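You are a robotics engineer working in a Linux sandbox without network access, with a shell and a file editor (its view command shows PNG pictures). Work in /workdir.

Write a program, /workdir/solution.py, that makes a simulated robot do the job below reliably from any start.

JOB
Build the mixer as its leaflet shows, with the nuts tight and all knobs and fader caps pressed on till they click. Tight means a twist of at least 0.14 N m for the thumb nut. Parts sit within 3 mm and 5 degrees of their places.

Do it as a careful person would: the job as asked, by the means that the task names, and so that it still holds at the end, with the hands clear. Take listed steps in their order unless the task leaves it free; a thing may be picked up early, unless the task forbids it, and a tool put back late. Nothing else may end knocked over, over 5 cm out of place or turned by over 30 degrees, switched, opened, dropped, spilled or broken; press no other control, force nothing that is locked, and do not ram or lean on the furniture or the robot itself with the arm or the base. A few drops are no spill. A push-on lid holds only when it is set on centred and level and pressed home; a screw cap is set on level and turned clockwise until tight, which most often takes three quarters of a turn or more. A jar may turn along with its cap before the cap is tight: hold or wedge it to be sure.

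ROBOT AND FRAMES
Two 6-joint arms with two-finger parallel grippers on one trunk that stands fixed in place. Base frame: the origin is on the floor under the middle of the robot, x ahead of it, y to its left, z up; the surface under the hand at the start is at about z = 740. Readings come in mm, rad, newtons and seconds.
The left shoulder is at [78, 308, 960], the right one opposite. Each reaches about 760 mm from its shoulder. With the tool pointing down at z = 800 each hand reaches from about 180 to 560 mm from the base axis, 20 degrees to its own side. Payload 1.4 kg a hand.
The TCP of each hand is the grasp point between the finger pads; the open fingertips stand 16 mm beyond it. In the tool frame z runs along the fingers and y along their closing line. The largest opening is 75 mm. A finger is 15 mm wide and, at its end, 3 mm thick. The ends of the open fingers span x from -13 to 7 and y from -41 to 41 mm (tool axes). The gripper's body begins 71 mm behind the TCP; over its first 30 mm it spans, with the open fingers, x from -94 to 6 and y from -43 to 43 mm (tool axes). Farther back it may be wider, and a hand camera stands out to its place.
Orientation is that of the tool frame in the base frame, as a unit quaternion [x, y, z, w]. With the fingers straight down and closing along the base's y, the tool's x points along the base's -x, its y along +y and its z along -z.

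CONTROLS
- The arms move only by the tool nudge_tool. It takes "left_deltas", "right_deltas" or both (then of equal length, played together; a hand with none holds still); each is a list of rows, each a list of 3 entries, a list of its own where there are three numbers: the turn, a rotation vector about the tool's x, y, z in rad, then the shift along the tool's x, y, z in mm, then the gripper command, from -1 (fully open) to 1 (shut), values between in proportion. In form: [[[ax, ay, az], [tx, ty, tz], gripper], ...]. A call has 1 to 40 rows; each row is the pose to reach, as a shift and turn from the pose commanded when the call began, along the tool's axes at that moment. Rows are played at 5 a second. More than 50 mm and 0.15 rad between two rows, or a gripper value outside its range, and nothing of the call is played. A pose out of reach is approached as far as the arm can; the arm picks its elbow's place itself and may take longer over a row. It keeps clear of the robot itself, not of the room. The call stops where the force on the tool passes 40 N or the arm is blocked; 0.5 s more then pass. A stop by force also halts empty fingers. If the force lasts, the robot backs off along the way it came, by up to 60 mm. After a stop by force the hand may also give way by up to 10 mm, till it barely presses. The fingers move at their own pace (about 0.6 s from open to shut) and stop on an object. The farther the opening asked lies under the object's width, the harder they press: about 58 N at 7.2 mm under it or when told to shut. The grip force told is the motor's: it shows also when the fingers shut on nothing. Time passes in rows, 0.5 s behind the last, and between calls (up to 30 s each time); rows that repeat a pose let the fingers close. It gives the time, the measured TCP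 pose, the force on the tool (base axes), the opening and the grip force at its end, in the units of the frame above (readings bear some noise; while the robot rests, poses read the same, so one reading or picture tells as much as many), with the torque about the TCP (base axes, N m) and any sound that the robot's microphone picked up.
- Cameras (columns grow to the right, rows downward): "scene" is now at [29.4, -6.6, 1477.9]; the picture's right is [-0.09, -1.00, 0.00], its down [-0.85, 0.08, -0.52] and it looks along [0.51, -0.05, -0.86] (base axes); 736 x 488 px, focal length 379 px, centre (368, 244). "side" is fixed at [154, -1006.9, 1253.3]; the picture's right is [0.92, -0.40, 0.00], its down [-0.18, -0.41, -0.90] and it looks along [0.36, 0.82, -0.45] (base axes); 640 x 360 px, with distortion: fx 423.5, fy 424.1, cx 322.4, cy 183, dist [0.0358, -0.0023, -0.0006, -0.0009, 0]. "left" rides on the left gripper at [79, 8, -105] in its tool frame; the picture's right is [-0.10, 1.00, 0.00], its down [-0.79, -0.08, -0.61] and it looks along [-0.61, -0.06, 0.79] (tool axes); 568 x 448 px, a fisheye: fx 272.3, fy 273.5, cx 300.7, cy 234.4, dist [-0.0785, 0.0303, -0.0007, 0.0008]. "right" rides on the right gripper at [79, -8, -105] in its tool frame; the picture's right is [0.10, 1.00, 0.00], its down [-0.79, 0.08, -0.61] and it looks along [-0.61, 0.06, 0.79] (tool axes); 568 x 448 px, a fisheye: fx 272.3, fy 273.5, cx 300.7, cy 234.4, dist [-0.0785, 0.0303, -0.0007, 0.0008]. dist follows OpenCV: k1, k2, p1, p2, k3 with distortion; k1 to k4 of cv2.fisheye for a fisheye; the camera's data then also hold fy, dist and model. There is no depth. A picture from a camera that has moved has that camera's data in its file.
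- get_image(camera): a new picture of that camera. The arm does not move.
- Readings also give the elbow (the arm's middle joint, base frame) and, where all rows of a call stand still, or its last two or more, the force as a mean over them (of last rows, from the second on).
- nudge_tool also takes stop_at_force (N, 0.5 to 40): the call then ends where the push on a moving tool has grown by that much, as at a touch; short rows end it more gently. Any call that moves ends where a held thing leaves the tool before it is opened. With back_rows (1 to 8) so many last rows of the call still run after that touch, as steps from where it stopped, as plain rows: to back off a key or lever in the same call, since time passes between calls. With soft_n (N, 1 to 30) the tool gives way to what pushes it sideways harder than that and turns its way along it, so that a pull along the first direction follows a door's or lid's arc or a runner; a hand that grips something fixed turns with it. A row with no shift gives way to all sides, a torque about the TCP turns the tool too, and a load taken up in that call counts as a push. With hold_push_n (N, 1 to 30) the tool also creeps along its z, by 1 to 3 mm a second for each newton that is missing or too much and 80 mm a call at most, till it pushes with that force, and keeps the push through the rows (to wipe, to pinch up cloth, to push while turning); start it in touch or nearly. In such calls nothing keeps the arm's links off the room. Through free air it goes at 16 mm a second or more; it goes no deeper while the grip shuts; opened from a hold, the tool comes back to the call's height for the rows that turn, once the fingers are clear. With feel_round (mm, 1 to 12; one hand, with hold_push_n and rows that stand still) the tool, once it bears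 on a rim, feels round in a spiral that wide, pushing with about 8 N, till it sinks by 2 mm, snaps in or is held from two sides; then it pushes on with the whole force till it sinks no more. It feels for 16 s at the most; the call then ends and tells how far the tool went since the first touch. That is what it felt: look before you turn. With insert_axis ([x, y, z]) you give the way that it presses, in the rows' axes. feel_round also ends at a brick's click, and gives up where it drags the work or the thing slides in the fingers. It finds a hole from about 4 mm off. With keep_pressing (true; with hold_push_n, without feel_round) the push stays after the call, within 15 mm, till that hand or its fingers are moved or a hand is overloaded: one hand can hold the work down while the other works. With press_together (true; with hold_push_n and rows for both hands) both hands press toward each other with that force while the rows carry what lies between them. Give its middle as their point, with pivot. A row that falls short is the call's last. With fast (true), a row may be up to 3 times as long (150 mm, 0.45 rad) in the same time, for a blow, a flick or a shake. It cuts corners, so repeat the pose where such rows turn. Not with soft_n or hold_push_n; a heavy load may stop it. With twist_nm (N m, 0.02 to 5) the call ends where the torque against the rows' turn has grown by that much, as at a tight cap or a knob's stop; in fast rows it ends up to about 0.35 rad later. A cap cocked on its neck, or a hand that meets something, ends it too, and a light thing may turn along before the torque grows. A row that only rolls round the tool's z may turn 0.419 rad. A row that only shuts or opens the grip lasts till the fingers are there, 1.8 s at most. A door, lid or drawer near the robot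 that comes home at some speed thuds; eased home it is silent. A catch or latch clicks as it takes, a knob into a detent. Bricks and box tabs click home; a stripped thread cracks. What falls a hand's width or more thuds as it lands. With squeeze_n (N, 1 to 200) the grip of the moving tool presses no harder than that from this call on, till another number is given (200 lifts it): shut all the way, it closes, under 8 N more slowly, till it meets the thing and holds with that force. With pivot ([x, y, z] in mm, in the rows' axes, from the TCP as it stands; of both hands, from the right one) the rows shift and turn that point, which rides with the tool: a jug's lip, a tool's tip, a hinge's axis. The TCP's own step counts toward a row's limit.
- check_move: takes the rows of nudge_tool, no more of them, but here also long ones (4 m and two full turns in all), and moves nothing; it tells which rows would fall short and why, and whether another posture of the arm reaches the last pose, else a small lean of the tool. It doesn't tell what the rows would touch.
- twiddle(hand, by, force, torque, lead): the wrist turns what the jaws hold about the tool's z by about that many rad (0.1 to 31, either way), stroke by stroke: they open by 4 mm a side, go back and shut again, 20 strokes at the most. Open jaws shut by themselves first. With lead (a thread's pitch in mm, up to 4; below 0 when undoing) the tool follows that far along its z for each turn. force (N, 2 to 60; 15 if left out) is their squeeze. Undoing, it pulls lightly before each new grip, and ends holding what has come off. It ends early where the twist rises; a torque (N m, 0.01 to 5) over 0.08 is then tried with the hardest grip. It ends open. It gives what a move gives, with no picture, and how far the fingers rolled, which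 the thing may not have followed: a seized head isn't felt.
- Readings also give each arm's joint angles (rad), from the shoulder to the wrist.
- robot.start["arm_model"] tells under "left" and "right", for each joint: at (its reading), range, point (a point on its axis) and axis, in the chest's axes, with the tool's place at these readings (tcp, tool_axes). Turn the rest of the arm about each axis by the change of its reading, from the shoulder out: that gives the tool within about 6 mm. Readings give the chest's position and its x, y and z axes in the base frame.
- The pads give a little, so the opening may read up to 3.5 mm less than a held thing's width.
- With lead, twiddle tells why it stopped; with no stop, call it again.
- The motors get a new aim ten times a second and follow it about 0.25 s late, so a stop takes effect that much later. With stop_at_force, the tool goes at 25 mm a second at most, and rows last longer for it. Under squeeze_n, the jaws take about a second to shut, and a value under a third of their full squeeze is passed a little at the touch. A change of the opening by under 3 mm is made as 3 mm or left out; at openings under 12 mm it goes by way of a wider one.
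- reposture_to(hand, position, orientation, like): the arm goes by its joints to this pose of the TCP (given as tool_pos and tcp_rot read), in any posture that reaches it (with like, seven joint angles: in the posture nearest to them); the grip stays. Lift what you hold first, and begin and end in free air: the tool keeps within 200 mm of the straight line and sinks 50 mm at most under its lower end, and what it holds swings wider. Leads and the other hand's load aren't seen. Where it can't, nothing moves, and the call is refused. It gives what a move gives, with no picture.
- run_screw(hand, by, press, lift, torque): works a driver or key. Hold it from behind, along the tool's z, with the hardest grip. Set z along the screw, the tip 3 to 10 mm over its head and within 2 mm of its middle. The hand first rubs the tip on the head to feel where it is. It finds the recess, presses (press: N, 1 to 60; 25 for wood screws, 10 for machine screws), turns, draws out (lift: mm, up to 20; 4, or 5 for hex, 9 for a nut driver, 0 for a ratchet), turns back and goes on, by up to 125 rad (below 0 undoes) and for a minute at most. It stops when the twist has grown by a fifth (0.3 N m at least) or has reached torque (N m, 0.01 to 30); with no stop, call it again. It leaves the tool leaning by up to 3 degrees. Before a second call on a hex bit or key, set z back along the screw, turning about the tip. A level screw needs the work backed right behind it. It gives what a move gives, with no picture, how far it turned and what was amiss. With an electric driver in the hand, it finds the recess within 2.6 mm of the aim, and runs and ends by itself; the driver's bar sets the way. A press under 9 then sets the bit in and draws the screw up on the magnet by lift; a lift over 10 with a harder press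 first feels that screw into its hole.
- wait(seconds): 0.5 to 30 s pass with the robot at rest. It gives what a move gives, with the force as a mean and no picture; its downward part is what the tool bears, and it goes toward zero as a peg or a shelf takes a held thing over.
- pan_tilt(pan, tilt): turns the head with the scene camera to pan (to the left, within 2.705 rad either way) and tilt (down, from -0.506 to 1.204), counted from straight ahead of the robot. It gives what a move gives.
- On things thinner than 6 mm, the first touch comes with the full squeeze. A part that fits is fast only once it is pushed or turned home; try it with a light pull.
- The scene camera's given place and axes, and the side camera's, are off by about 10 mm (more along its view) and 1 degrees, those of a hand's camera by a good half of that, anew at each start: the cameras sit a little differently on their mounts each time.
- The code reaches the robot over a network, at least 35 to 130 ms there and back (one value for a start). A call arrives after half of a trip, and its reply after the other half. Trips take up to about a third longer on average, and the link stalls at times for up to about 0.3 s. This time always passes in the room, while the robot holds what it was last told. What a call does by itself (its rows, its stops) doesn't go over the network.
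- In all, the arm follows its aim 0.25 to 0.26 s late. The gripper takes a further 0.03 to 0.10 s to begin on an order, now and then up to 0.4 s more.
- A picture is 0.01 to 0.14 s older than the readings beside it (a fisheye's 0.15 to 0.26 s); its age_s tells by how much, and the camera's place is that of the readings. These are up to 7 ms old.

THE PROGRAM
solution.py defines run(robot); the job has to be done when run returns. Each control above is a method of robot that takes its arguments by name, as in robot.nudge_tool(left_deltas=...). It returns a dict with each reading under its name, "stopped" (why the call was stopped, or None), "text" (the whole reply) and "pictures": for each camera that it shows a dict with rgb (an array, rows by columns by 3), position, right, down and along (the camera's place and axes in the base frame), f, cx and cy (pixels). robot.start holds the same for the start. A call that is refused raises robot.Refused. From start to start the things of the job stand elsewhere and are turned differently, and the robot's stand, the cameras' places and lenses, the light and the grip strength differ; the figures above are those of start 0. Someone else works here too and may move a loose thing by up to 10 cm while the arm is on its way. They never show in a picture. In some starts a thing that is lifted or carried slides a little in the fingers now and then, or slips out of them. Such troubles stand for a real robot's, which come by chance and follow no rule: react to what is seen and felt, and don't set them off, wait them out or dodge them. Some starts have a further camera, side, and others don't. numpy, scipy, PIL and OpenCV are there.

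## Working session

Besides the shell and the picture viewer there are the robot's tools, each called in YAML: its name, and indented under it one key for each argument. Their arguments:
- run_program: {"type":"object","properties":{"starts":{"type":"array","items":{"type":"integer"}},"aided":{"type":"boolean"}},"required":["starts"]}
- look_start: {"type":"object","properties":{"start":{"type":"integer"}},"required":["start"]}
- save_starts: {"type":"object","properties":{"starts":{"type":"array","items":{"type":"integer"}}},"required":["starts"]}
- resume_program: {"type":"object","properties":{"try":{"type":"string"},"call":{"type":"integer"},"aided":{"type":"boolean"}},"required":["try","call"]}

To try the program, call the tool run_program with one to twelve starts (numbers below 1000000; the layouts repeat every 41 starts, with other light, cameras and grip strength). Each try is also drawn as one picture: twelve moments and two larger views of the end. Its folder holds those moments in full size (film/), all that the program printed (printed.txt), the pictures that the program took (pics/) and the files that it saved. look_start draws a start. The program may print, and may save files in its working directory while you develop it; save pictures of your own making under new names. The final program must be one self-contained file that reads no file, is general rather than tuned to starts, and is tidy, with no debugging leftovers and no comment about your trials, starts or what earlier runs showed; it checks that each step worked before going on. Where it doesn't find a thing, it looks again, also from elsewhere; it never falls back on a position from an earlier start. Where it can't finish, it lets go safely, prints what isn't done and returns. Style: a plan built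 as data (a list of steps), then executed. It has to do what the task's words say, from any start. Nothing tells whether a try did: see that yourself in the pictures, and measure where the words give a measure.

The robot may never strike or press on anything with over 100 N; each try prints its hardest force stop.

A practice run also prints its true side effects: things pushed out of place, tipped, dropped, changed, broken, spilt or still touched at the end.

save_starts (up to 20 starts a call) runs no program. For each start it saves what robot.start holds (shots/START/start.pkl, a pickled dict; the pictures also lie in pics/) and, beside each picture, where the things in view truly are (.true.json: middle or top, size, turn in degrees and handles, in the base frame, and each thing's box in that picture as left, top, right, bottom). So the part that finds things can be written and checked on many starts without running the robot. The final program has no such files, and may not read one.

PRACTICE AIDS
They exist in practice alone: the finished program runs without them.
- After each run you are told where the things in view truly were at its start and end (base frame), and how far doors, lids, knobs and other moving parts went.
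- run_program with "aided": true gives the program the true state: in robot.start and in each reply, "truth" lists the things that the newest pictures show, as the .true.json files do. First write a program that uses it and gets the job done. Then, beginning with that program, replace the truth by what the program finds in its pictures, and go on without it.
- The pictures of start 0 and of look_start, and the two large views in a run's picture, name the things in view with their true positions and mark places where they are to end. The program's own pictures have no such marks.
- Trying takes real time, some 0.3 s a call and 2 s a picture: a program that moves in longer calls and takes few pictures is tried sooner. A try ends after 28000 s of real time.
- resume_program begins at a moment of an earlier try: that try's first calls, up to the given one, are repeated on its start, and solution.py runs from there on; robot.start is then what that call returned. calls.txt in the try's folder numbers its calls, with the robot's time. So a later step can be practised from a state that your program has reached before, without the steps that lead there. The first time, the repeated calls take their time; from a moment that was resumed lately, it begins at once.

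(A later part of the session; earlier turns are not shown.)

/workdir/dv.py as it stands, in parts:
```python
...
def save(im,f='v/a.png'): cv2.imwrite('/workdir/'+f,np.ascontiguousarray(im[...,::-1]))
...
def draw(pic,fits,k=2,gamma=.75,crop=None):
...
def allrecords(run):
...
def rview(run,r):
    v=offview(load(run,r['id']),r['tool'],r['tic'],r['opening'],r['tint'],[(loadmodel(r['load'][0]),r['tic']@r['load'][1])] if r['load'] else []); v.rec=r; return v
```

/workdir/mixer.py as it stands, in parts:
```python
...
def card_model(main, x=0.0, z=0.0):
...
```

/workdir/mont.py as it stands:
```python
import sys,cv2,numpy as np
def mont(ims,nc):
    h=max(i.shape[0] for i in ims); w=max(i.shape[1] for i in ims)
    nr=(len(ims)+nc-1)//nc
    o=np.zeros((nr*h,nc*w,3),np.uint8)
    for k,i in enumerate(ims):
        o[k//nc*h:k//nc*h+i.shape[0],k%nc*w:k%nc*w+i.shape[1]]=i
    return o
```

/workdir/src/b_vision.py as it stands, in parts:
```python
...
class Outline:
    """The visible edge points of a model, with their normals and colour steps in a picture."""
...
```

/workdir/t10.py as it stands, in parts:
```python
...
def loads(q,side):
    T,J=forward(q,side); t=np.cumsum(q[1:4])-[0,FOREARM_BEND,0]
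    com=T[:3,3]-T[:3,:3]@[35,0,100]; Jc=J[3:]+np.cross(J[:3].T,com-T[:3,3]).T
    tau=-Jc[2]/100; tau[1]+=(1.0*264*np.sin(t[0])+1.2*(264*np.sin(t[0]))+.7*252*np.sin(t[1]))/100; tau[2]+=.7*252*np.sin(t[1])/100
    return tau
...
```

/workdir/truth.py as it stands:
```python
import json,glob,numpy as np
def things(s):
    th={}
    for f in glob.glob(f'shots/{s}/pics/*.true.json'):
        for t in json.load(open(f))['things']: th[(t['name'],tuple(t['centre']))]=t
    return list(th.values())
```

```bash
cd /workdir && cat ev.py hist.py lg.py legs.sh dv.py ob.py; python3 ev.py 049 | cut -c1-170 | head -90
```

```text
import sys,re,glob
# only the troubles and odd events of runs
for f in sorted(glob.glob(f'runs/{sys.argv[1]}*/out.txt')):
    print('==',f.split('/')[1],end=' '); step=''; out=[]; last=''
    for l in open(f):
        l=l.rstrip()
        if l.startswith('STEP'): step=l; continue
        m=re.match(r'\[(\d+)-(\d+)\]',l)
        if m: last=m[2]; continue
        if l.startswith(('    see','    held','SURVEY')) or 'torque grew' in l or ('heard: snap' in l and 'stopped' not in l): continue
        out.append('  @%s %s'%(last,l.strip()[:150]))
    print(step.split()[-2:]); print('\n'.join(o for o in out if 'is built' not in o)[:2500])
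import json,sys,numpy as np
# history of the things whose name contains a word: prints changes
run,word=sys.argv[1:3]; a,b=(map(int,sys.argv[3:5]) if len(sys.argv)>3 else (0,9999)); seen=[]
for l in open(f'/workdir/runs/{run}/log.jsonl'):
    d=json.loads(l)
    for t in d['r'].get('truth') or []:
        if word in t['name']:
            k=np.r_[t['centre'],t.get('tilt',0)/3]
            if all(np.linalg.norm(k-s)>6 for s in seen):
                seen.append(k)
                if a<=d['n']<=b and t['centre'][2]<790: print(d['n'],t['name'],t['centre'],t['yaw'],t.get('tilt'),t.get('foot_top_z'))
import sys,json,glob,numpy as np
from scipy.spatial.transform import Rotation as Ro
d=sorted(glob.glob(f'runs/{sys.argv[1]}*'))[0]; a,b=int(sys.argv[2]),int(sys.argv[3]); arms=sys.argv[4:] or ['left','right']
for l in open(d+'/log.jsonl'):
    e=json.loads(l)
    if a<=e['n']<=b and e['call']!='get_image':
        r=e['r']; print(e['n'],'t%.1f'%r['time'],{k[:7]:v for k,v in e['args'].items()},*['%s %s F%s T%s op%s'%(k[0],r[k+'_tool_pos'],r[k+'_wrist_force'],r[k+'_torque'],r[k+'_opening']) for k in arms],(r.get('stopped') or '')[:60],*r['extra'])
for d in runs/$1_*; do echo "== $d"; grep -E "^(LEG|DROPPED|card of|main card|case in|GAVE|Traceback)|leant" $d/out.txt | grep -v "on purpose" | cut -c1-150; done
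import json,glob,pickle,cv2,numpy as np
import mixer as M
from mixer import *
from mont import mont
from truth import things
np.set_printoptions(precision=2,suppress=True,linewidth=170)
def rdir(run): return sorted(glob.glob(f'/workdir/runs/{run}*'),key=len)[0]
def load(run,i):
    f=glob.glob(f'{rdir(run)}/pics/{int(i):03d}_*.png')[0]; d=json.load(open(f[:-3]+'json')); d['rgb']=cv2.imread(f)[...,::-1].copy(); c=Picture(d); c.name=f.split('_')[-1][:-4]; return c
def save(im,f='v/a.png'): cv2.imwrite('/workdir/'+f,np.ascontiguousarray(im[...,::-1]))
def shot(s): return pickle.load(open(f'/workdir/shots/{s}/start.pkl','rb'))
def draw(pic,fits,k=2,gamma=.75,crop=None):
    im=cv2.resize((255*(pic.rgb/255.)**gamma).astype(np.uint8),None,fx=k,fy=k,interpolation=cv2.INTER_CUBIC); P=[]
    for f in fits:
        o=getattr(f,'outline',f)
        if not hasattr(o,'pixels'): continue
        good=getattr(f,'found',np.ones(len(o),bool)); P.append(o.pixels)
        for p,g in zip(o.pixels,good): cv2.circle(im,tuple(np.round((p+.5)*k-.5).astype(int)),1 if k>2.4 else 0,(0,255,255) if g else (255,0,255),-1)
    if crop is not None and P:
        uv=np.vstack(P); a=np.maximum((uv.min(0)-crop)*k,0).astype(int); b=((uv.max(0)+crop)*k).astype(int); im=im[a[1]:b[1],a[0]:b[0]]
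    return np.ascontiguousarray(im[::-1,::-1] if pic.fisheye is not None else im)
class OffView(View):
    tool=property(lambda s:s._tool)
def offview(pic,tool,tic,opening,tint,held=()):
    v=OffView.__new__(OffView); v._tool=tool
    a=type('A',(),{})(); a.picture=lambda:pic; a.reading=tool; a.fingers=lambda:(finger_model(opening),tic); a.carried=lambda:list(held); a.table_tint=tint; a.tool_in_camera=tic; a.opening=opening
    View.__init__(v,a); return v
def records(run):
    f=open(rdir(run)+'/views.pkl','rb'); out=[]
    while 1:
        try: out.append(pickle.load(f))
        except EOFError: break
    fs=[x for x in sorted(glob.glob(rdir(run)+'/pics/*_[lr]*.png'),key=lambda x:int(x.split('/')[-1].split('_')[0])) if int(x.split('/')[-1].split('_')[0])>0]
    pos=[np.array(json.load(open(x[:-3]+'json'))['position']) for x in fs]; k=0
    for r in out:
        while k<len(fs) and norm(pos[k]-r['position'])>.3: k+=1
        r['id']=int(fs[k].split('/')[-1].split('_')[0]) if k<len(fs) else None; k+=1
    return {r['n']:r for r in out}
def loadmodel(k): return PART_MODELS.get(k) or (plate_model() if k=='plate' else card_model(False))
def view(run,n,R=None):
    r=(R or records(run))[n]; v=offview(load(run,r['id']),r['tool'],r['tic'],r['opening'],r['tint'],[(loadmodel(r['load'][0]),r['tic']@r['load'][1])] if r['load'] else []); v.rec=r; return v
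def allrecords(run):
    f=open(rdir(run)+'/views.pkl','rb'); out=[]
    while 1:
        try: out.append(pickle.load(f))
        except EOFError: break
    fs=[x for x in sorted(glob.glob(rdir(run)+'/pics/*_[lr]*.png'),key=lambda x:int(x.split('/')[-1].split('_')[0])) if int(x.split('/')[-1].split('_')[0])>0]
    for r,x in zip(out,fs): r['id']=int(x.split('/')[-1].split('_')[0])
    assert len(out)==len(fs)
    return out
def rview(run,r):
    v=offview(load(run,r['id']),r['tool'],r['tic'],r['opening'],r['tint'],[(loadmodel(r['load'][0]),r['tic']@r['load'][1])] if r['load'] else []); v.rec=r; return v
# offline bench from the survey that ended at call n of a run
from dv import *
from sv import Stub,mapim
def bench_at(run,n,racked=range(4),carded=(),closed=False):
    A=allrecords(run); R=[r for r in A if n-23<=r['n']<=n]; after=[r for r in A if r['n']>n]
    rig=Rig(Stub(shot(0))); b=Bench(rig); b.racked=set(racked); b.carded=set(carded); b.closed=closed
    for k,T in (after[0] if after else R[-1])['things'].items(): rig.calibration.put(k,T)
    views=[rview(run,r) for r in R]; b.map_table(views); b.parts=agreed([p for v in views for p in v.parts(b.scene(),b.table)])
    return b,views
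def first_bench(run):
    R=[r for r in allrecords(run) if r['n']<=24][:14]; rig=Rig(Stub(shot(0))); b=Bench(rig); views=[]
    for r in R:
        a=getattr(rig,r['name']); a.tool_in_camera=r['tic']; a.reading,a.opening=r['tool'],r['opening']; a.table_tint=r['tint']; a.picture=lambda r=r:load(run,r['id']); views.append(View(a))
    b.take_in(views); return b,views
def state(run,n):
    import hx
    class Rb: pass
    return hx.revive(Assembly,Rb(),f'{rdir(run)}/st_{n}.pkl')
== 049_start50 ['#161', 't264']
  @167 grip #169 9.2
  @167 DROPPED 0 #172 [471. 447. 847.]
  @167 card of channel 1: the card was dropped on purpose
  @176 LEG #198 [494.3 440.1 774.1] ypr[-74.1  -0.1  84.5] left y52 dir [ 0.98  0.17 -0.  ] tilt11 -> [460. 580. 746.] ypr[180.   0.  90.]
  @203 grip #205 5.2
  @218 LEG #218 [460. 580. 746.] ypr[180.   0.  90.] left y14 dir [ 0.66 -0.   -0.75] tilt49 -> [540. 220. 770.] ypr[-80.   0.   0.]
  @228 grip #231 4.8
  @240 card of channel 1: the left hand met something
  @254 card of channel 1: the left hand met something
  @254 #267 stopped in row 5 (left hand): the force on the tool passed its limit at 42 N (the readings are from after the stop); the commanded pose is now th
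  @254 #268 stopped in row 4 (left hand): the force on the tool changed by as much as was asked; the commanded pose now lies on the row's line, as far along 
  @268 card of channel 1: the left hand met something
  @268 #283 stopped in row 5 (left hand): the force on the tool changed by as much as was asked; the commanded pose now lies on the row's line, as far along 
  @268 #284 stopped in row 15 (left hand): the force on the tool changed by as much as was asked; the commanded pose now lies on the row's line, as far along
  @284 card of channel 1: the left hand met something
  @298 card of channel 1: the left hand met something
  @312 card of channel 1: the left hand met something
  @312 #315 stopped in row 2 (left hand): the held thing left the tool; the commanded pose is now the measured one
  @315 #317  left hand out of reach, approached as far as the arm can: row 2 (row 2: the arm can't take that pose from this posture; short by 4.0 mm and 0.01
  @315 GAVE UP card of channel 1
== 049_start51 ['#280', 't438']
  @32 case in front of the robot: the cap part is not where it was
  @227 grip #230 9.4
  @227 DROPPED 0 #233 [612. 373. 848.]
  @227 card of channel 1: the card was dropped on purpose
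  @237 LEG #259 [634.  379.7 774.4] ypr[-76.4  -0.    0.9] left y-18 dir [ 0.    0.41 -0.91] tilt24 -> False
  @265 grip #268 9.4
  @285 grip #288 9.4
  @285 DROPPED 1 #291 [623. 328. 843.]
  @285 card of channel 2: the card was dropped on purpose
  @295 LEG #317 [632.3 364.  775.2] ypr[-75.8   0.3 -81.7] left y-18 dir [ 0.    0.34 -0.94] tilt82 -> False
  @319 card of channel 2: the card is out of reach
  @320 LEG #342 [632.1 363.8 775.1] ypr[-76.    0.3 -81.6] left y-18 dir [ 0.    0.34 -0.94] tilt82 -> False
  @344 card of channel 2: the left arm does not reach
  @345 LEG #367 [634.2 363.6 773.4] ypr[-76.2   0.4 -81.7] left y-18 dir [ 0.    0.34 -0.94] tilt82 -> False
  @369 card of channel 2: the left arm does not reach
  @370 LEG #392 [635.5 364.  773.7] ypr[-76.1   0.8 -81.3] left y-18 dir [ 0.    0.34 -0.94] tilt82 -> False
  @394 card of channel 2: the left arm does not reach
  @395 LEG #417 [632.  361.6 775.6] ypr[-76.4   0.  -81.9] left y-18 dir [ 0.    0.34 -0.94] tilt82 -> False
  @419 card of channel 2: the left arm does not reach
  @420 LEG #442 [636.4 360.8 771.9] ypr[-76.1   1.  -81.5] left y-38 dir [-0.85  0.15 -0.5 ] tilt24 -> [460. 540. 770.] ypr[-60.   0.   0.]
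  @452 grip #455 7.4
  @468 LEG #468 [460. 540. 770.] ypr[-60.   0.   0.] left y-18 dir [ 0.    0.28 -0.96] tilt16 -> False
  @470 card of channel 2: the card is not where it was
  @471 GAVE UP card of channel 2
== 049_start54 ['#517', 't834']
  @201 #210 stopped in row 5 (left hand): the held thing left the tool; the commanded pose is now the measured one
  @215 case in front of the robot: the case stuck on its way
  @244 grip #246 9.2
  @244 DROPPED 0 #249 [628. 301. 847.]
  @244 card of channel 1: the card was dropped on purpose
  @253 LEG #275 [645.9 287.5 796.4] ypr[-126.2    0.1    1.2] left y-18 dir [ 0.    0.47 -0.88] tilt28 -> False
  @281 card of channel 1: the card is out of reach
  @285 LEG #307 [645.4 287.  797.1] ypr[-125.6   -0.1    1.3] left y-18 dir [ 0.    0.47 -0.88] tilt28 -> False
  @313 card of channel 1: the card is out of reach
  @317 LEG #339 [645.8 288.7 796.4] ypr[-126.     0.2    1.1] left y-18 dir [ 0.    0.47 -0.88] tilt28 -> False
  @345 card of channel 1: the card is out of reach
  @349 LEG #371 [646.3 286.3 796.4] ypr[-126.3    0.2    0.9] left y-18 dir [ 0.    0.53 -0.85] tilt32 -> False
  @380 grip #383 9.2
  @402 grip #404 9.2
  @402 DROPPED 1 #407 [595. 262. 850.]
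  @402 card of channel 2: the card was dropped on purpose
  @411 LEG #433 [611.  251.7 795. ] ypr[-126.5    0.5    1.4] left y-18 dir [ 0.    0.34 -0.94] tilt21 -> False
  @439 grip #442 9.2
  @463 grip #466 9.2
  @463 DROPPED 2 #469 [552. 193. 846.]
  @463 card of channel 3: the card was dropped on purpose
  @473 LEG #495 [568.  178.8 796.2] ypr[-125.8   -0.3    1.1] left y-18 dir [ 0.    0.28 -0.96] tilt16 -> False
  @501 grip #504 9.2
  @523 grip #526 1.0
  @523 DROPPED 3 #529 [586. 212. 849.]
  @523 main card: the card was dropped on purpose
  @533 LEG #555 [611.5 243.8 768.5] ypr[-124.8   -0.6  -90.6] left y-36 dir [-0.95  0.17  0.26] tilt17 -> [460. 380. 746.] ypr[160.   0. -90.]
  @561 grip #564 4.4
  @576 LEG #576 [460. 380. 746.] ypr[160.   0. -90.] left y-36 dir [-1.  0. -0.] tilt0 -> [540. 420. 746.] ypr[ 80.   0. -90.]
  @581 grip #584 4.4
  @597 LEG #597 [540. 420. 746.] ypr[ 80.   0. -90.] left y-36 dir [-0.87  0.   -0.5 ] tilt30 -> [500. 420. 770.] ypr[-80.   0.   0.]
  @602 grip #605 4.4
  @619 LEG #619 [500. 420. 770.] ypr[-80.   0.   0.] left y-1 dir [ 0.    0.34 -0.94] tilt20 -> False
  @629 grip #632 1.0
  @645 cards done
== 049_start56 ['#422', 't652']
  @32 case in front of the robot: the cap part is not where it was
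  @182 grip #185 9.3
  @182 DROPPED 0 #188 [566. 423. 851.]
  @182 card of channel 1: the card was dropped on purpose
  @192 LEG #214 [592.  451.9 759. ] ypr[-123.5    9.3  -87.9] left y-38 dir [-0.97  0.    0.26] tilt19 -> [420. 460. 746.] ypr[120.   0. -90.]
  @223 grip #226 6.7
  @239 LEG #239 [420. 460. 746.] ypr[120.   0. -90.] left y14 dir [-0.87  0.   -0.5 ] tilt30 -> [420. 540. 770.] ypr[-80.   0.   0.]
```

```bash
cd /workdir && cat src/e_*.py
```

```text
# ---------------------------------------------------------------- what a hand camera sees on the table

CELL, GRID_CORNER = 2.5, np.array([100.0, -800.0])
GRID = GRID_CORNER + CELL * np.moveaxis(np.indices((350, 620)), 0, -1)
# Colours as they differ from the table's: the range of hue (degrees) and of strength, in log ratios.
TINTS = {"blue": (105, 165, 0.2, 9), "red": (-28, 10, 0.45, 9), "yellow": (-96, -54, 0.38, 9), "wood": (-62, -38, 0.4, 9),
         "green": (-165, -115, 0.35, 9), "teal": (165, 195, 0.22, 9), "pale": (-85, -25, 0.1, 0.4), "table": (0, 361, -1, 0.075)}


def disc(radius):
    return cv2.getStructuringElement(cv2.MORPH_ELLIPSE, (2 * int(radius / CELL) + 1,) * 2)


def cells(points):
    index = np.round((points[..., :2] - GRID_CORNER) / CELL).astype(int)
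    return tuple(np.moveaxis(np.clip(index, 0, np.array(GRID.shape[:2]) - 1), -1, 0))


class Part:
    """A nut, knob or cap that stands loose on the table."""

    def __init__(self, kind, T, weight=1.0):
        self.kind, self.pose, self.weight = kind, T, weight

    @property
    def place(self):
        return self.pose[:2, 3]


class View:
    """A hand camera's picture, placed in the room by the newest calibration."""

    def __init__(self, arm):
        self.arm, self.picture = arm, arm.picture()
        self.reading, self.fingers, self.held = arm.reading, arm.fingers(), arm.carried()
        logs = np.log(cv2.GaussianBlur(self.picture.rgb.astype(np.float32), (0, 0), 0.8) + 10)
        self.light, tint = np.exp(logs.max(-1)), logs[..., ::2] - logs[..., 1:2]
        if arm.table_tint is None:
            tints = self.on_grid(np.dstack([tint, self.light]), 0, GRID[100:240:2, 120:520:2]).reshape(-1, 3)
            counts, *edges = np.histogram2d(*tints[tints[:, 2] > 55, :2].T, 30, [[-0.3, 0.06], [-0.12, 0.24]])
            peak = np.unravel_index(cv2.GaussianBlur(counts, (0, 0), 1).argmax(), counts.shape)
            arm.table_tint = np.array([edge[k:k + 2].mean() for edge, k in zip(edges, peak)])
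        self.tint = tint - arm.table_tint
        hue, strength = np.arctan2(self.tint[..., 1], self.tint[..., 0]) / DEG, norm(self.tint, axis=-1)
        self.masks = {name: ((hue - a) % 360 < b - a) & (c < strength) & (strength < d) for name, (a, b, c, d) in TINTS.items()}
        self.masks["table"] &= self.light > 42
        self.masks["pale"] &= self.light > 100

    @property
    def tool(self):
        return self.arm.rig.calibration.true_pose(self.reading, self.arm.side)

    @property
    def camera(self):
        return self.tool @ inv(self.arm.tool_in_camera)

    def pixels_of(self, points):
        return self.picture.project(apply(inv(self.camera), points))

    def on_grid(self, image, height, grid=GRID):
        """An image of the picture's size, laid onto the level plane at a height over the table."""
        pixels = self.pixels_of(np.dstack([grid, np.full(grid.shape[:2], TABLE + height)]))
        pixels = np.where(self.picture.shows(pixels)[..., None], pixels, -9).astype(np.float32)
        return cv2.remap(image.astype(np.float32), pixels[..., 0], pixels[..., 1], cv2.INTER_LINEAR)

    def covered(self, scene=()):
        """The pixels that show the fingers, something of the scene, or nothing of use."""
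        pixels = np.moveaxis(np.indices(self.light.shape)[::-1, 1::3, 1::3], 0, -1)
        bodies = [self.fingers, *self.held] + [(solids, inv(self.camera) @ T) for solids, T in scene]
        hit = cast(bodies, self.picture.rays(pixels.reshape(-1, 2)))[1].reshape(pixels.shape[:2]) >= 0
        hit = (hit | ~self.picture.shows(pixels)).astype(np.uint8)
        return cv2.dilate(cv2.resize(hit, self.light.shape[::-1], interpolation=cv2.INTER_NEAREST), np.ones((3, 3))) > 0

    def best_rectangle(self, tint, half, height):
        """The score and pose of the rectangle on the table that a colour fills best."""
        inside, table = (self.on_grid(self.masks[name], height, GRID[::2, ::2]) for name in (tint, "table"))
        offsets = (np.moveaxis(np.indices((75, 75)), 0, -1) - 37) * 2 * CELL
        trials = []
        for yaw in np.arange(0, 180, 7.5) * DEG:
            beyond = (abs(offsets @ about_z(yaw)[:2, :2]) - half).max(-1)
            core, ring = (beyond < 0) * 1.0, ((beyond > 0) & (beyond < 25)) * 1.0
            scores = sum(cv2.filter2D(image, -1, kernel, borderType=cv2.BORDER_CONSTANT)
                         for image, kernel in ((inside, core - 2 * ring), (table, 0.3 * ring - core))) / core.sum()
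            trials.append((scores.max(), on_table(*GRID[::2, ::2].reshape(-1, 2)[scores.argmax()], yaw)))
        return max(trials, key=lambda trial: trial[0])

    def evidence(self, tints, scene):
        """For each tint an image that is high where it shows beside a scene's things, and low where table or rack is bare."""
        free = ~self.covered(scene)
        bare = self.masks["table"] | self.masks["wood"]
        return {tint: cv2.GaussianBlur(((self.masks[tint] - 0.5 * bare) * free).astype(np.float32), (0, 0), 1.5) for tint in tints}

    def likeness(self, solids, T):
        """How well the picture's reds and greens agree with those of a model at T in the camera's frame."""
        pixels = np.moveaxis(np.indices(self.light.shape)[::-1, ::2, ::2], 0, -1).reshape(-1, 2)
        pixels = pixels[self.picture.shows(pixels)]
        colour, index, _ = cast([(solids, T), self.fingers, *self.held], self.picture.rays(pixels))
        own = (index >= 0) & (index < len(solids)) & (colour[:, 0] > 0)
        if own.sum() < 50:
            return 0.0
        redness = np.log((colour[own, 0] + 10) / (colour[own, 1] + 10))
        return np.corrcoef(redness, self.tint[pixels[own, 1], pixels[own, 0], 0])[0, 1]

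    def fit_part(self, kind, T):
        """Fits a part that stands on the table near T."""
        spread = (1e-3, 1e-3, 0.5 if kind == "cap" else 1e-3, 20, 20, 0.5)
        return Fit(self.picture, PART_MODELS[kind] + GROUND, inv(self.camera) @ T, spread, [self.fingers],
                   reaches=(5, 3, 2, 2), spacing=2.0)

    def find_part(self, kind, T):
        """The pose of a part that stands within a finger's width or two of T, or None."""
        camera, cap = self.camera, kind == "cap"
        solids = PART_MODELS[kind] + (GROUND if T[2, 3] < TABLE + 30 else PLATE_GROUND)

        def grounded(seen):
            ray = seen[:3, 3] + 9 * UP - camera[:3, 3]
            return pose(about_z(yaw_of(seen)), camera[:3, 3] + ray * (T[2, 3] + 9 - camera[2, 3]) / ray[2] - 9 * UP)

        starts = likely_poses(self.picture, solids, inv(camera) @ T, [self.fingers], 28, 20 * DEG * cap, 0, 4)
        fits = [Fit(self.picture, solids, inv(camera) @ grounded(near), (1e-3, 1e-3, 0.5 if cap else 1e-3, 20, 20, 6),
                    [self.fingers], reaches=(5, 3, 2, 2), spacing=2.0) for near in [T] + [camera @ start for start in starts]]
        fits = [fit for fit in fits if fit.quality > 0.55 and self.is_coloured_like(kind, fit.pose)]
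        return grounded(camera @ max(fits, key=lambda fit: fit.merit).pose) if fits else None

    def is_coloured_like(self, kind, T):
        """Whether the picture has a part's colour where that part would be at T in the camera's frame."""
        points = [(x, y, z) for x in (-5, 0, 5) for y in (-5, 0, 5) for z in (4, 8, 12)]
        pixels = self.picture.project(apply(T, points))
        rows, columns = np.round(pixels[self.picture.shows(pixels)]).astype(int).T[::-1]
        counts = {name: self.masks[name][rows, columns].sum() for name in ("red", "blue", "yellow")}
        own = "yellow" if kind == "nut" else kind
        return counts[own] > 8 if own in counts else max(counts.values()) < 6

    def has_even_top(self, place):
        """Whether a yellow part has the evenly lit top of a knob, and not the gleam and the hole of a nut."""
        patch = np.array([(x, y, 0) for x in range(-4, 5) for y in range(-4, 5) if x * x + y * y <= 20])
        colours = self.picture.colours(self.pixels_of(place + 18 * UP + patch[::2, None] + patch)) + 10
        light, blueness = colours.sum(-1), np.log(colours[..., 2] / colours[..., 1]).mean(1) - self.arm.table_tint[1]
        return (light.std(1) / light.mean(1) + np.maximum(blueness + 0.35, 0)).min() < 0.065

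    def parts(self, scene, table):
        """The loose parts in the picture. scene: the large things; table: the cells of the table's top."""
        camera, free = self.camera, ~self.covered(scene)
        coloured = self.masks["red"] | self.masks["blue"] | self.masks["yellow"]
        plain = ~self.masks["table"] & ~cv2.dilate(coloured.astype(np.uint8), np.ones((5, 5))).astype(bool)
        found = []
        for tint, mask in [(name, self.masks[name]) for name in ("red", "blue", "yellow")] + [("plain", plain)]:
            mask = cv2.morphologyEx((mask & free).astype(np.uint8), cv2.MORPH_OPEN, np.ones((2, 2)))
            for contour in cv2.findContours(mask, cv2.RETR_CCOMP, cv2.CHAIN_APPROX_SIMPLE)[0]:
                if cv2.contourArea(contour) < 700:
                    cv2.drawContours(mask, [cv2.convexHull(contour) if tint == "yellow" else contour], -1, 1, -1)
            depth = cv2.GaussianBlur(cv2.distanceTransform(mask, cv2.DIST_L2, 5), (0, 0), 1)
            peaks = np.argwhere((depth > 2) & (depth == cv2.dilate(depth, np.ones((9, 9)))))
            for row, column in sorted(peaks, key=lambda peak: -depth[tuple(peak)]):
                ray = camera[:3, :3] @ self.picture.rays((column, row))
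                distance = (TABLE + 8 - camera[2, 3]) / min(ray[2], -0.01)
                spot, scale = camera[:3, 3] + distance * ray, distance / self.picture.focal[0]
                radius = (depth[row, column] + 0.8) * scale
                if distance > 620 or not 5 < radius < 20 or not table[cells(spot)]:
                    continue
                angles = np.arange(24) * np.pi / 12
                ring = (column, row) + np.c_[np.cos(angles), np.sin(angles)] * (radius + 10) / scale
                ring = np.round(ring[self.picture.shows(ring)]).astype(int).T[::-1]
                if self.masks["table"][tuple(ring)].sum() >= 9 and all(norm(p.place - spot[:2]) > 14 for p in found):
                    found += self.name_part(tint, radius, spot, distance)
        return found

    def name_part(self, tint, radius, spot, distance):
        """The part, if any, that fits a round blob of a tint."""
        if tint == "yellow":
            trials = [("yellow" if self.has_even_top(spot - 8 * UP) else "nut", 0)]
        elif tint == "plain":
            trials = [("black", 0)] if radius > 11.7 else [("cap", yaw * DEG) for yaw in range(0, 180, 30)]
        else:
            trials = [(tint, 0)]
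        fits = [(kind, self.fit_part(kind, on_table(*spot[:2], yaw))) for kind, yaw in trials]
        kind, fit = max(fits, key=lambda named: named[1].merit)
        T = levelled(self.camera @ fit.pose)
        sure = fit.quality > (0.3 if kind == "nut" else 0.5)
        return [Part(kind, T, (0.5 + fit.quality / 2) * (300 / distance) ** 3)] if sure else []
```

```bash
cd /workdir && grep -H "not where it was" runs/04[2-9]*/out.txt | grep -v "card is not" | cut -c1-140; for s in 51 56 57 58; do echo == $s; grep -n -B6 -A12 "part is not where it was" runs/049_start$s/out.txt | grep -E "SURVEY|RAISED|pick|not where" | cut -c1-420 | head -5; done
```

```text
runs/048_start49/out.txt:[24-32] pick RAISED Trouble('the red part is not where it was')
runs/048_start49/out.txt:case in front of the robot: the red part is not where it was
runs/049_start51/out.txt:[24-32] pick RAISED Trouble('the cap part is not where it was')
runs/049_start51/out.txt:case in front of the robot: the cap part is not where it was
runs/049_start56/out.txt:[24-32] pick RAISED Trouble('the cap part is not where it was')
runs/049_start56/out.txt:case in front of the robot: the cap part is not where it was
runs/049_start57/out.txt:[40-49] pick RAISED Trouble('the red part is not where it was')
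runs/049_start57/out.txt:case in front of the robot: the red part is not where it was
runs/049_start58/out.txt:[24-32] pick RAISED Trouble('the yellow part is not where it was')
runs/049_start58/out.txt:case in front of the robot: the yellow part is not where it was
== 51
7-SURVEY #24 case(617.1,-1.5,740.0;74.8) rack(645.2,313.1,740.0;-76.3) plate(666.4,-347.0,740.0;-117.9) cap(422,76) nut(463,181) cap(410,1) black(445,-164) yellow(398,-189) cap(399,-69) red(501,-324) nut(405,166) nut(492,-214) red(510,344) nut(493,-273) blue(510,426) red(375,291) blue(528,471) blue(485,-387) red(522,372)
8:[24-32] pick RAISED Trouble('the cap part is not where it was')
9:case in front of the robot: the cap part is not where it was
== 56
6-SURVEY #24 case(564.7,75.5,740.0;-88.3) rack(570.5,354.2,740.0;-103.1) plate(729.6,-301.4,740.0;4.6) red(415,-187) red(433,242) cap(419,-75) blue(425,278) red(359,192) nut(407,-328) nut(421,379) blue(381,49) cap(335,239) nut(381,92) black(502,-260) nut(359,-49) yellow(582,-168) blue(531,-144) cap(331,-234)
7:[24-32] pick RAISED Trouble('the cap part is not where it was')
8:case in front of the robot: the cap part is not where it was
== 57
6-SURVEY #24 case(584.5,13.8,740.0;-86.9) rack(634.2,286.6,740.0;-96.4) plate(613.6,-342.0,740.0;-85.7) red(395,-121) red(422,129) blue(430,-66) blue(432,18) yellow(454,73) cap(446,251) nut(457,179) nut(390,-50) cap(498,-159) cap(487,-213) nut(468,-284) nut(504,288) black(411,-403) blue(380,307) red(704,419)
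7-[24-31] pick red(394,-120) T(r,0,w17,tilt0) -> 
9:[40-49] pick RAISED Trouble('the red part is not where it was')
10:case in front of the robot: the red part is not where it was
== 58
6-SURVEY #24 case(541.3,64.3,740.0;-91.2) rack(525.8,316.7,740.0;-91.6) plate(618.9,-350.6,740.0;-171.3) yellow(408,46) red(406,153) red(407,-80) cap(391,-45) black(426,-232) nut(403,-310) blue(409,90) blue(369,-94) cap(527,-152) nut(445,-376) nut(370,375) blue(630,-163) red(611,456) nut(552,438) cap(746,-110)
7:[24-32] pick RAISED Trouble('the yellow part is not where it was')
8:case in front of the robot: the yellow part is not where it was
```

```bash
cd /workdir && python3 hist.py 049_start51 cap 0 70; echo; python3 hist.py 049_start56 cap 0 70; echo; python3 hist.py 049_start57 red 0 80; echo;  python3 hist.py 049_start58 yellow 0 70; echo; python3 hist.py 048_start49 red 0 70
```

```text
0 red knob [701.0, 430.0, 749.0] -150.0 0 [740.0, 758.0]
0 red knob [400.0, -115.0, 749.0] -134.0 0 [740.0, 758.0]
0 red knob [423.0, 133.0, 749.0] 175.0 0 [740.0, 758.0]
32 red knob [363.0, -182.0, 780.0] -148.0 0 [771.0, 789.0]
35 red knob [363.0, -182.0, 755.0] -149.0 0 [746.0, 764.0]
37 red knob [363.0, -182.0, 749.0] -149.0 1 [740.0, 758.0]
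42 red knob [420.0, 190.0, 749.0] 165.0 0 [740.0, 758.0]
44 red knob [418.0, 208.0, 749.0] 159.0 0 [740.0, 758.0]


0 red knob [397.0, 386.0, 749.0] 121.0 0 [740.0, 758.0]
0 red knob [406.0, 334.0, 749.0] -97.0 0 [740.0, 758.0]
0 red knob [398.0, -108.0, 749.0] 54.0 0 [740.0, 758.0]
25 red knob [418.0, -52.0, 749.0] 55.0 0 [740.0, 758.0]
26 red knob [421.0, -44.0, 749.0] 56.0 0 [740.0, 758.0]
65 red knob [314.0, -241.0, 784.0] 27.0 0 [774.0, 793.0]
67 red knob [314.0, -242.0, 755.0] 27.0 0 [746.0, 764.0]
69 red knob [313.0, -242.0, 749.0] 27.0 0 [740.0, 758.0]
```

```bash
cd /workdir && python3 - <<'E'
import json
d=json.loads(open('runs/049_start51/log.jsonl').readline())
print(sorted({t['name'] for t in d['r']['truth']}))
E
for s in 51 56 58; do echo == $s; grep SURVEY runs/049_start$s/out.txt | head -2 | cut -c1-420; done
```

```text
['blue knob', 'channel card', 'faceplate', 'main card', 'mixer case', 'red knob', 'thumb nut']
== 51
SURVEY #24 case(617.1,-1.5,740.0;74.8) rack(645.2,313.1,740.0;-76.3) plate(666.4,-347.0,740.0;-117.9) cap(422,76) nut(463,181) cap(410,1) black(445,-164) yellow(398,-189) cap(399,-69) red(501,-324) nut(405,166) nut(492,-214) red(510,344) nut(493,-273) blue(510,426) red(375,291) blue(528,471) blue(485,-387) red(522,372)
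SURVEY #58 case(617.3,-1.7,740.0;74.8) rack(645.1,312.9,740.0;-76.4) plate(666.2,-347.1,740.0;-117.9) cap(410,1) nut(405,167) nut(462,181) cap(399,-69) cap(481,6) red(501,-325) yellow(398,-189) red(510,344) nut(492,-215) nut(496,-276) black(444,-166) blue(484,-388) red(379,289) blue(511,423) blue(528,471)
== 56
SURVEY #24 case(564.7,75.5,740.0;-88.3) rack(570.5,354.2,740.0;-103.1) plate(729.6,-301.4,740.0;4.6) red(415,-187) red(433,242) cap(419,-75) blue(425,278) red(359,192) nut(407,-328) nut(421,379) blue(381,49) cap(335,239) nut(381,92) black(502,-260) nut(359,-49) yellow(582,-168) blue(531,-144) cap(331,-234)
SURVEY #58 case(564.6,75.0,740.0;-88.4) rack(570.6,353.6,740.0;-103.1) plate(729.3,-302.1,740.0;4.5) cap(442,8) red(433,241) nut(381,93) red(358,192) blue(381,49) red(412,-187) blue(530,-145) cap(335,238) nut(358,-50) yellow(584,-170) cap(330,-235) black(502,-260) blue(426,277) nut(419,377) nut(406,-327)
== 58
SURVEY #24 case(541.3,64.3,740.0;-91.2) rack(525.8,316.7,740.0;-91.6) plate(618.9,-350.6,740.0;-171.3) yellow(408,46) red(406,153) red(407,-80) cap(391,-45) black(426,-232) nut(403,-310) blue(409,90) blue(369,-94) cap(527,-152) nut(445,-376) nut(370,375) blue(630,-163) red(611,456) nut(552,438) cap(746,-110)
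SURVEY #58 case(541.0,65.3,740.0;-91.1) rack(524.9,317.7,740.0;-91.5) plate(619.1,-349.7,740.0;-171.2) yellow(396,-14) red(405,153) black(427,-231) cap(390,-45) red(407,-79) cap(527,-151) blue(370,-93) blue(407,88) nut(445,-375) nut(405,-313) nut(369,375) blue(630,-162) red(610,457) nut(551,439) cap(745,-108)
```

```bash
cd /workdir && grep -n -A60 "LEG #198" runs/049_start50/out.txt | grep -v "^.*see case\|see rack" | cut -c1-220 | head -60; python3 lg.py 049_start50 228 256 left | cut -c1-200
```

```text
58:LEG #198 [494.3 440.1 774.1] ypr[-74.1  -0.1  84.5] left y52 dir [ 0.98  0.17 -0.  ] tilt11 -> [460. 580. 746.] ypr[180.   0.  90.]
59-    see card #200 [495.8 441.2 774.4] ypr[-73.4   0.9  81.8]
60-    see card #203 [496.  440.8 774.3] ypr[-73.6   0.7  82.1]
61-[198-203] hover L(op15.2) card (-12.3,49.8,51.8;-170.0) 25 -> (487.7,469.4,770.2;-73.0)
62-    grip #205 5.2
63-[206-218] rest_card L(op17.0) (490.0,580.0,746.0;180.0) -> 
64-LEG #218 [460. 580. 746.] ypr[180.   0.  90.] left y14 dir [ 0.66 -0.   -0.75] tilt49 -> [540. 220. 770.] ypr[-80.   0.   0.]
65-    see card #220 [467.1 582.2 747.9] ypr[-175.6    0.4   89.2]
66-    see card #224 [468.1 581.3 747.4] ypr[-175.4    0.4   88.9]
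67-    see card #228 [468.3 581.  747.4] ypr[-175.3    0.3   89. ]
68-[218-228] hover L(op14.1) card (-9.1,14.0,61.6;180.0) 25 -> (498.1,583.5,746.9;-175.0)
69-    grip #231 4.8
70-[232-240] rest_card RAISED Trouble('the left hand met something')
71-card of channel 1: the left hand met something
72-[241-254] rest_card RAISED Trouble('the left hand met something')
73-[240-254] put_back RAISED Trouble('the left hand met something')
74-[240-254] free_hands RAISED Trouble('the left hand met something')
75-card of channel 1: the left hand met something
76-    #267 stopped in row 5 (left hand): the force on the tool passed its limit at 42 N (the readings are from after the stop); the commanded pose is now the mea
77-    #268 stopped in row 4 (left hand): the force on the tool changed by as much as was asked; the commanded pose now lies on the row's line, as far along as th
78-[255-268] rest_card RAISED Trouble('the left hand met something')
79-[254-268] put_back RAISED Trouble('the left hand met something')
80-[254-268] free_hands RAISED Trouble('the left hand met something')
81-card of channel 1: the left hand met something
82-    #283 stopped in row 5 (left hand): the force on the tool changed by as much as was asked; the commanded pose now lies on the row's line, as far along as th
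83-    #284 stopped in row 15 (left hand): the force on the tool changed by as much as was asked; the commanded pose now lies on the row's line, as far along as t
84-[271-284] rest_card RAISED Trouble('the left hand met something')
85-[268-284] put_back RAISED Trouble('the left hand met something')
86-[268-284] free_hands RAISED Trouble('the left hand met something')
87-card of channel 1: the left hand met something
88-[285-298] rest_card RAISED Trouble('the left hand met something')
89-[284-298] put_back RAISED Trouble('the left hand met something')
90-[284-298] free_hands RAISED Trouble('the left hand met something')
91-card of channel 1: the left hand met something
92-[299-312] rest_card RAISED Trouble('the left hand met something')
93-[298-312] put_back RAISED Trouble('the left hand met something')
94-[298-312] free_hands RAISED Trouble('the left hand met something')
95-card of channel 1: the left hand met something
96-    #315 stopped in row 2 (left hand): the held thing left the tool; the commanded pose is now the measured one
97-[312-315] put_back RAISED Trouble('the card slipped out of the left hand')
98-[312-315] free_hands RAISED Trouble('the card slipped out of the left hand')
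99-    #317  left hand out of reach, approached as far as the arm can: row 2 (row 2: the arm can't take that pose from this posture; short by 4.0 mm and 0.017 rad)
100-GAVE UP card of channel 1
229 t375.7 {'left_de': 6, 'stop_at': 20} l [437.7, 564.4, 758.1] F[-2.8, -2.2, 5.7] T[0.06, 0.09, 0.05] op14.1 
230 t376.6 {'left_de': 2} l [438.6, 563.2, 757.8] F[-6.2, -1.0, 8.5] T[-0.02, 0.05, 0.04] op14.1 
231 t378.0 {'left_de': 3, 'squeeze': 200} l [439.8, 565.4, 758.1] F[-1.9, -0.6, 3.9] T[-0.02, 0.05, 0.0] op4.8 
232 t380.0 {'left_de': 7} l [438.2, 563.7, 817.9] F[0.6, 0.3, -2.3] T[0.01, 0.0, 0.0] op4.4 
233 t385.6 {'left_de': 25} l [549.2, 229.0, 826.3] F[0.1, 0.1, 0.6] T[0.01, 0.0, 0.01] op4.4 
234 t386.5 {'left_de': 2} l [549.2, 229.0, 826.3] F[-0.1, -0.3, 1.8] T[0.04, 0.04, -0.03] op4.4 
235 t387.5 {'left_de': 2} l [549.4, 228.6, 826.3] F[-2.8, -0.8, 0.2] T[0.02, -0.01, 0.01] op4.4 
237 t388.6 {'left_de': 2} l [548.9, 230.3, 827.9] F[1.9, -0.5, -0.2] T[0.05, 0.05, 0.03] op4.4 
239 t390.4 {'left_de': 5, 'stop_at': 20} l [549.2, 227.8, 824.5] F[-4.9, 1.9, 15.3] T[1.51, 0.01, 0.43] op4.4 
240 t391.4 {'left_de': 2, 'stop_at': 12} l [549.3, 227.7, 824.6] F[-5.1, 1.6, 16.0] T[1.5, 0.22, 0.16] op4.4 
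241 t393.6 {'left_de': 8} l [550.0, 227.4, 828.9] F[-0.7, -0.4, -0.7] T[-0.06, -0.03, -0.01] op4.4 
242 t399.3 {'left_de': 24} l [522.2, 602.8, 812.5] F[-5.2, -3.8, 17.7] T[0.08, -0.07, -0.05] op4.4 
243 t400.3 {'left_de': 2} l [522.4, 603.0, 812.7] F[-2.6, -3.5, 16.6] T[0.09, -0.04, 0.01] op4.4 
244 t401.2 {'left_de': 2} l [519.7, 601.3, 808.9] F[-3.4, -2.0, 21.3] T[0.26, -0.13, 0.0] op4.4 
245 t402.2 {'left_de': 2} l [519.4, 601.8, 809.0] F[0.4, -2.5, 22.7] T[0.22, -0.11, 0.1] op4.4 
246 t403.2 {'left_de': 2} l [519.4, 601.9, 809.0] F[-0.3, -1.6, 21.8] T[0.24, -0.03, 0.12] op4.4 
248 t404.4 {'left_de': 2} l [519.7, 601.9, 809.0] F[-1.7, -2.2, 22.9] T[0.23, -0.13, 0.04] op4.4 
249 t405.3 {'left_de': 2} l [519.8, 601.9, 809.0] F[-2.2, -1.8, 22.0] T[0.22, -0.13, 0.06] op4.4 
250 t406.3 {'left_de': 2} l [519.8, 601.9, 809.0] F[-1.8, -2.6, 22.1] T[0.25, -0.1, 0.07] op4.4 
251 t407.3 {'left_de': 2} l [519.8, 601.9, 809.0] F[-1.5, -1.8, 21.3] T[0.23, -0.09, 0.07] op4.4 
253 t409.1 {'left_de': 5, 'stop_at': 20} l [522.2, 607.0, 800.4] F[-4.1, -6.1, 31.0] T[0.18, -0.22, -0.04] op4.4 
254 t410.0 {'left_de': 2, 'stop_at': 12} l [522.4, 607.1, 800.5] F[-5.1, -4.6, 30.8] T[0.17, -0.2, -0.05] op4.4 
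255 t414.0 {'left_de': 17} l [511.3, 597.7, 800.8] F[-0.4, 0.3, 2.7] T[0.05, -0.08, 0.04] op4.4 
256 t420.1 {'left_de': 26} l [616.4, 554.0, 773.9] F[0.2, 0.0, 7.7] T[0.18, 1.07, -0.03] op4.8 
```

```bash
cd /workdir && cat > t72.py <<'E'
from dv import *
import sys
run=sys.argv[1]; ns=list(map(int,sys.argv[2:]))
A=allrecords(run); ims=[]
for n in ns:
    r=min(A,key=lambda r:abs(r['n']-n)); v=rview(run,r)
    os_=[]
    if r['load']:
        os_.append(Outline(v.picture,card_model(False),r['tic']@r['load'][1],[v.fingers]))
    ims.append(draw(v.picture,os_,k=1.2)); print(r['n'],r['id'],[ (t['name'],t['centre'],t['yaw'],t.get('tilt')) for t in r['truth'] or [] if 'card' in t['name']])
save(np.hstack(ims))
E
sed -n '/^class Outline/,/def __len__/p' src/b_vision.py | head -30; python3 t72.py 049_start50 228 236 238
```

```text
class Outline:
    """The visible edge points of a model, with their normals and colour steps in a picture."""

    def __init__(self, picture, solids, T, others=(), spacing=4.0):
        self.picture = picture
        eye = -T[:3, 3] @ T[:3, :3]
        ends, owner = [], []
        for k, solid in enumerate(solids):
            if solid.tracked:
                a, b = (solid.normals @ eye > solid.offsets)[solid.edges[:, 2:]].T
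                ends.append(solid.corners[solid.edges[(a != b) | (a & b & solid.sharp), :2]])
                owner += [k] * len(ends[-1])
        ends = np.vstack(ends)
        lengths = norm(np.diff(picture.project(apply(T, ends)), axis=1)[:, 0], axis=1)
        counts = np.minimum(lengths / spacing + np.arange(len(ends)) * 0.618 % 1, 60).astype(int)
        edge = np.repeat(np.arange(len(ends)), counts)
        part = (np.arange(len(edge)) - (np.cumsum(counts) - counts)[edge] + 0.5) / counts[edge]
        along = (ends[:, 1] - ends[:, 0])[edge]
        self.points, self.owner = ends[edge, 0] + part[:, None] * along, np.array(owner, int)[edge]
        self.pixels = picture.project(apply(T, self.points))
        along = picture.project(apply(T, self.points + along * 1e-3)) - self.pixels
        self.normals = along[:, ::-1] * [-1, 1] / (norm(along, axis=1)[:, None] + 1e-12)
        self.steps, self.vivid = np.zeros_like(self.points), np.array([solid.vivid for solid in solids])[self.owner]
        self.keep(picture.shows(self.pixels))
        beside = np.vstack([self.pixels + 0.6 * self.normals, self.pixels - 0.6 * self.normals])
        colour, index, depth = (np.array(np.split(a, 2)) for a in cast([(solids, T), *others], picture.rays(beside)))
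        own = index == self.owner
        in_front = np.where(own, np.inf, depth).min(0) > norm(apply(T, self.points), axis=1) - 6
        unknown = colour[..., 0] < 0
        steps = (colour[0] - colour[1]) @ OPPONENT.T
228 263 [('channel card', [470.0, 579.0, 746.0], -86.0, 90), ('channel card', [509.0, 314.0, 776.0], -82.0, 0), ('channel card', [497.0, 401.0, 776.0], -82.0, 0), ('main card', [503.0, 357.0, 776.0], -82.0, 0)]
236 271 [('channel card', [539.0, 219.0, 791.0], -80.0, 1), ('channel card', [509.0, 314.0, 776.0], -82.0, 0), ('channel card', [497.0, 401.0, 776.0], -82.0, 0), ('main card', [503.0, 357.0, 776.0], -82.0, 0)]
238 273 [('channel card', [538.0, 219.0, 793.0], -81.0, 1), ('channel card', [509.0, 314.0, 776.0], -82.0, 0), ('channel card', [497.0, 401.0, 776.0], -82.0, 0), ('main card', [503.0, 357.0, 776.0], -82.0, 0)]
```

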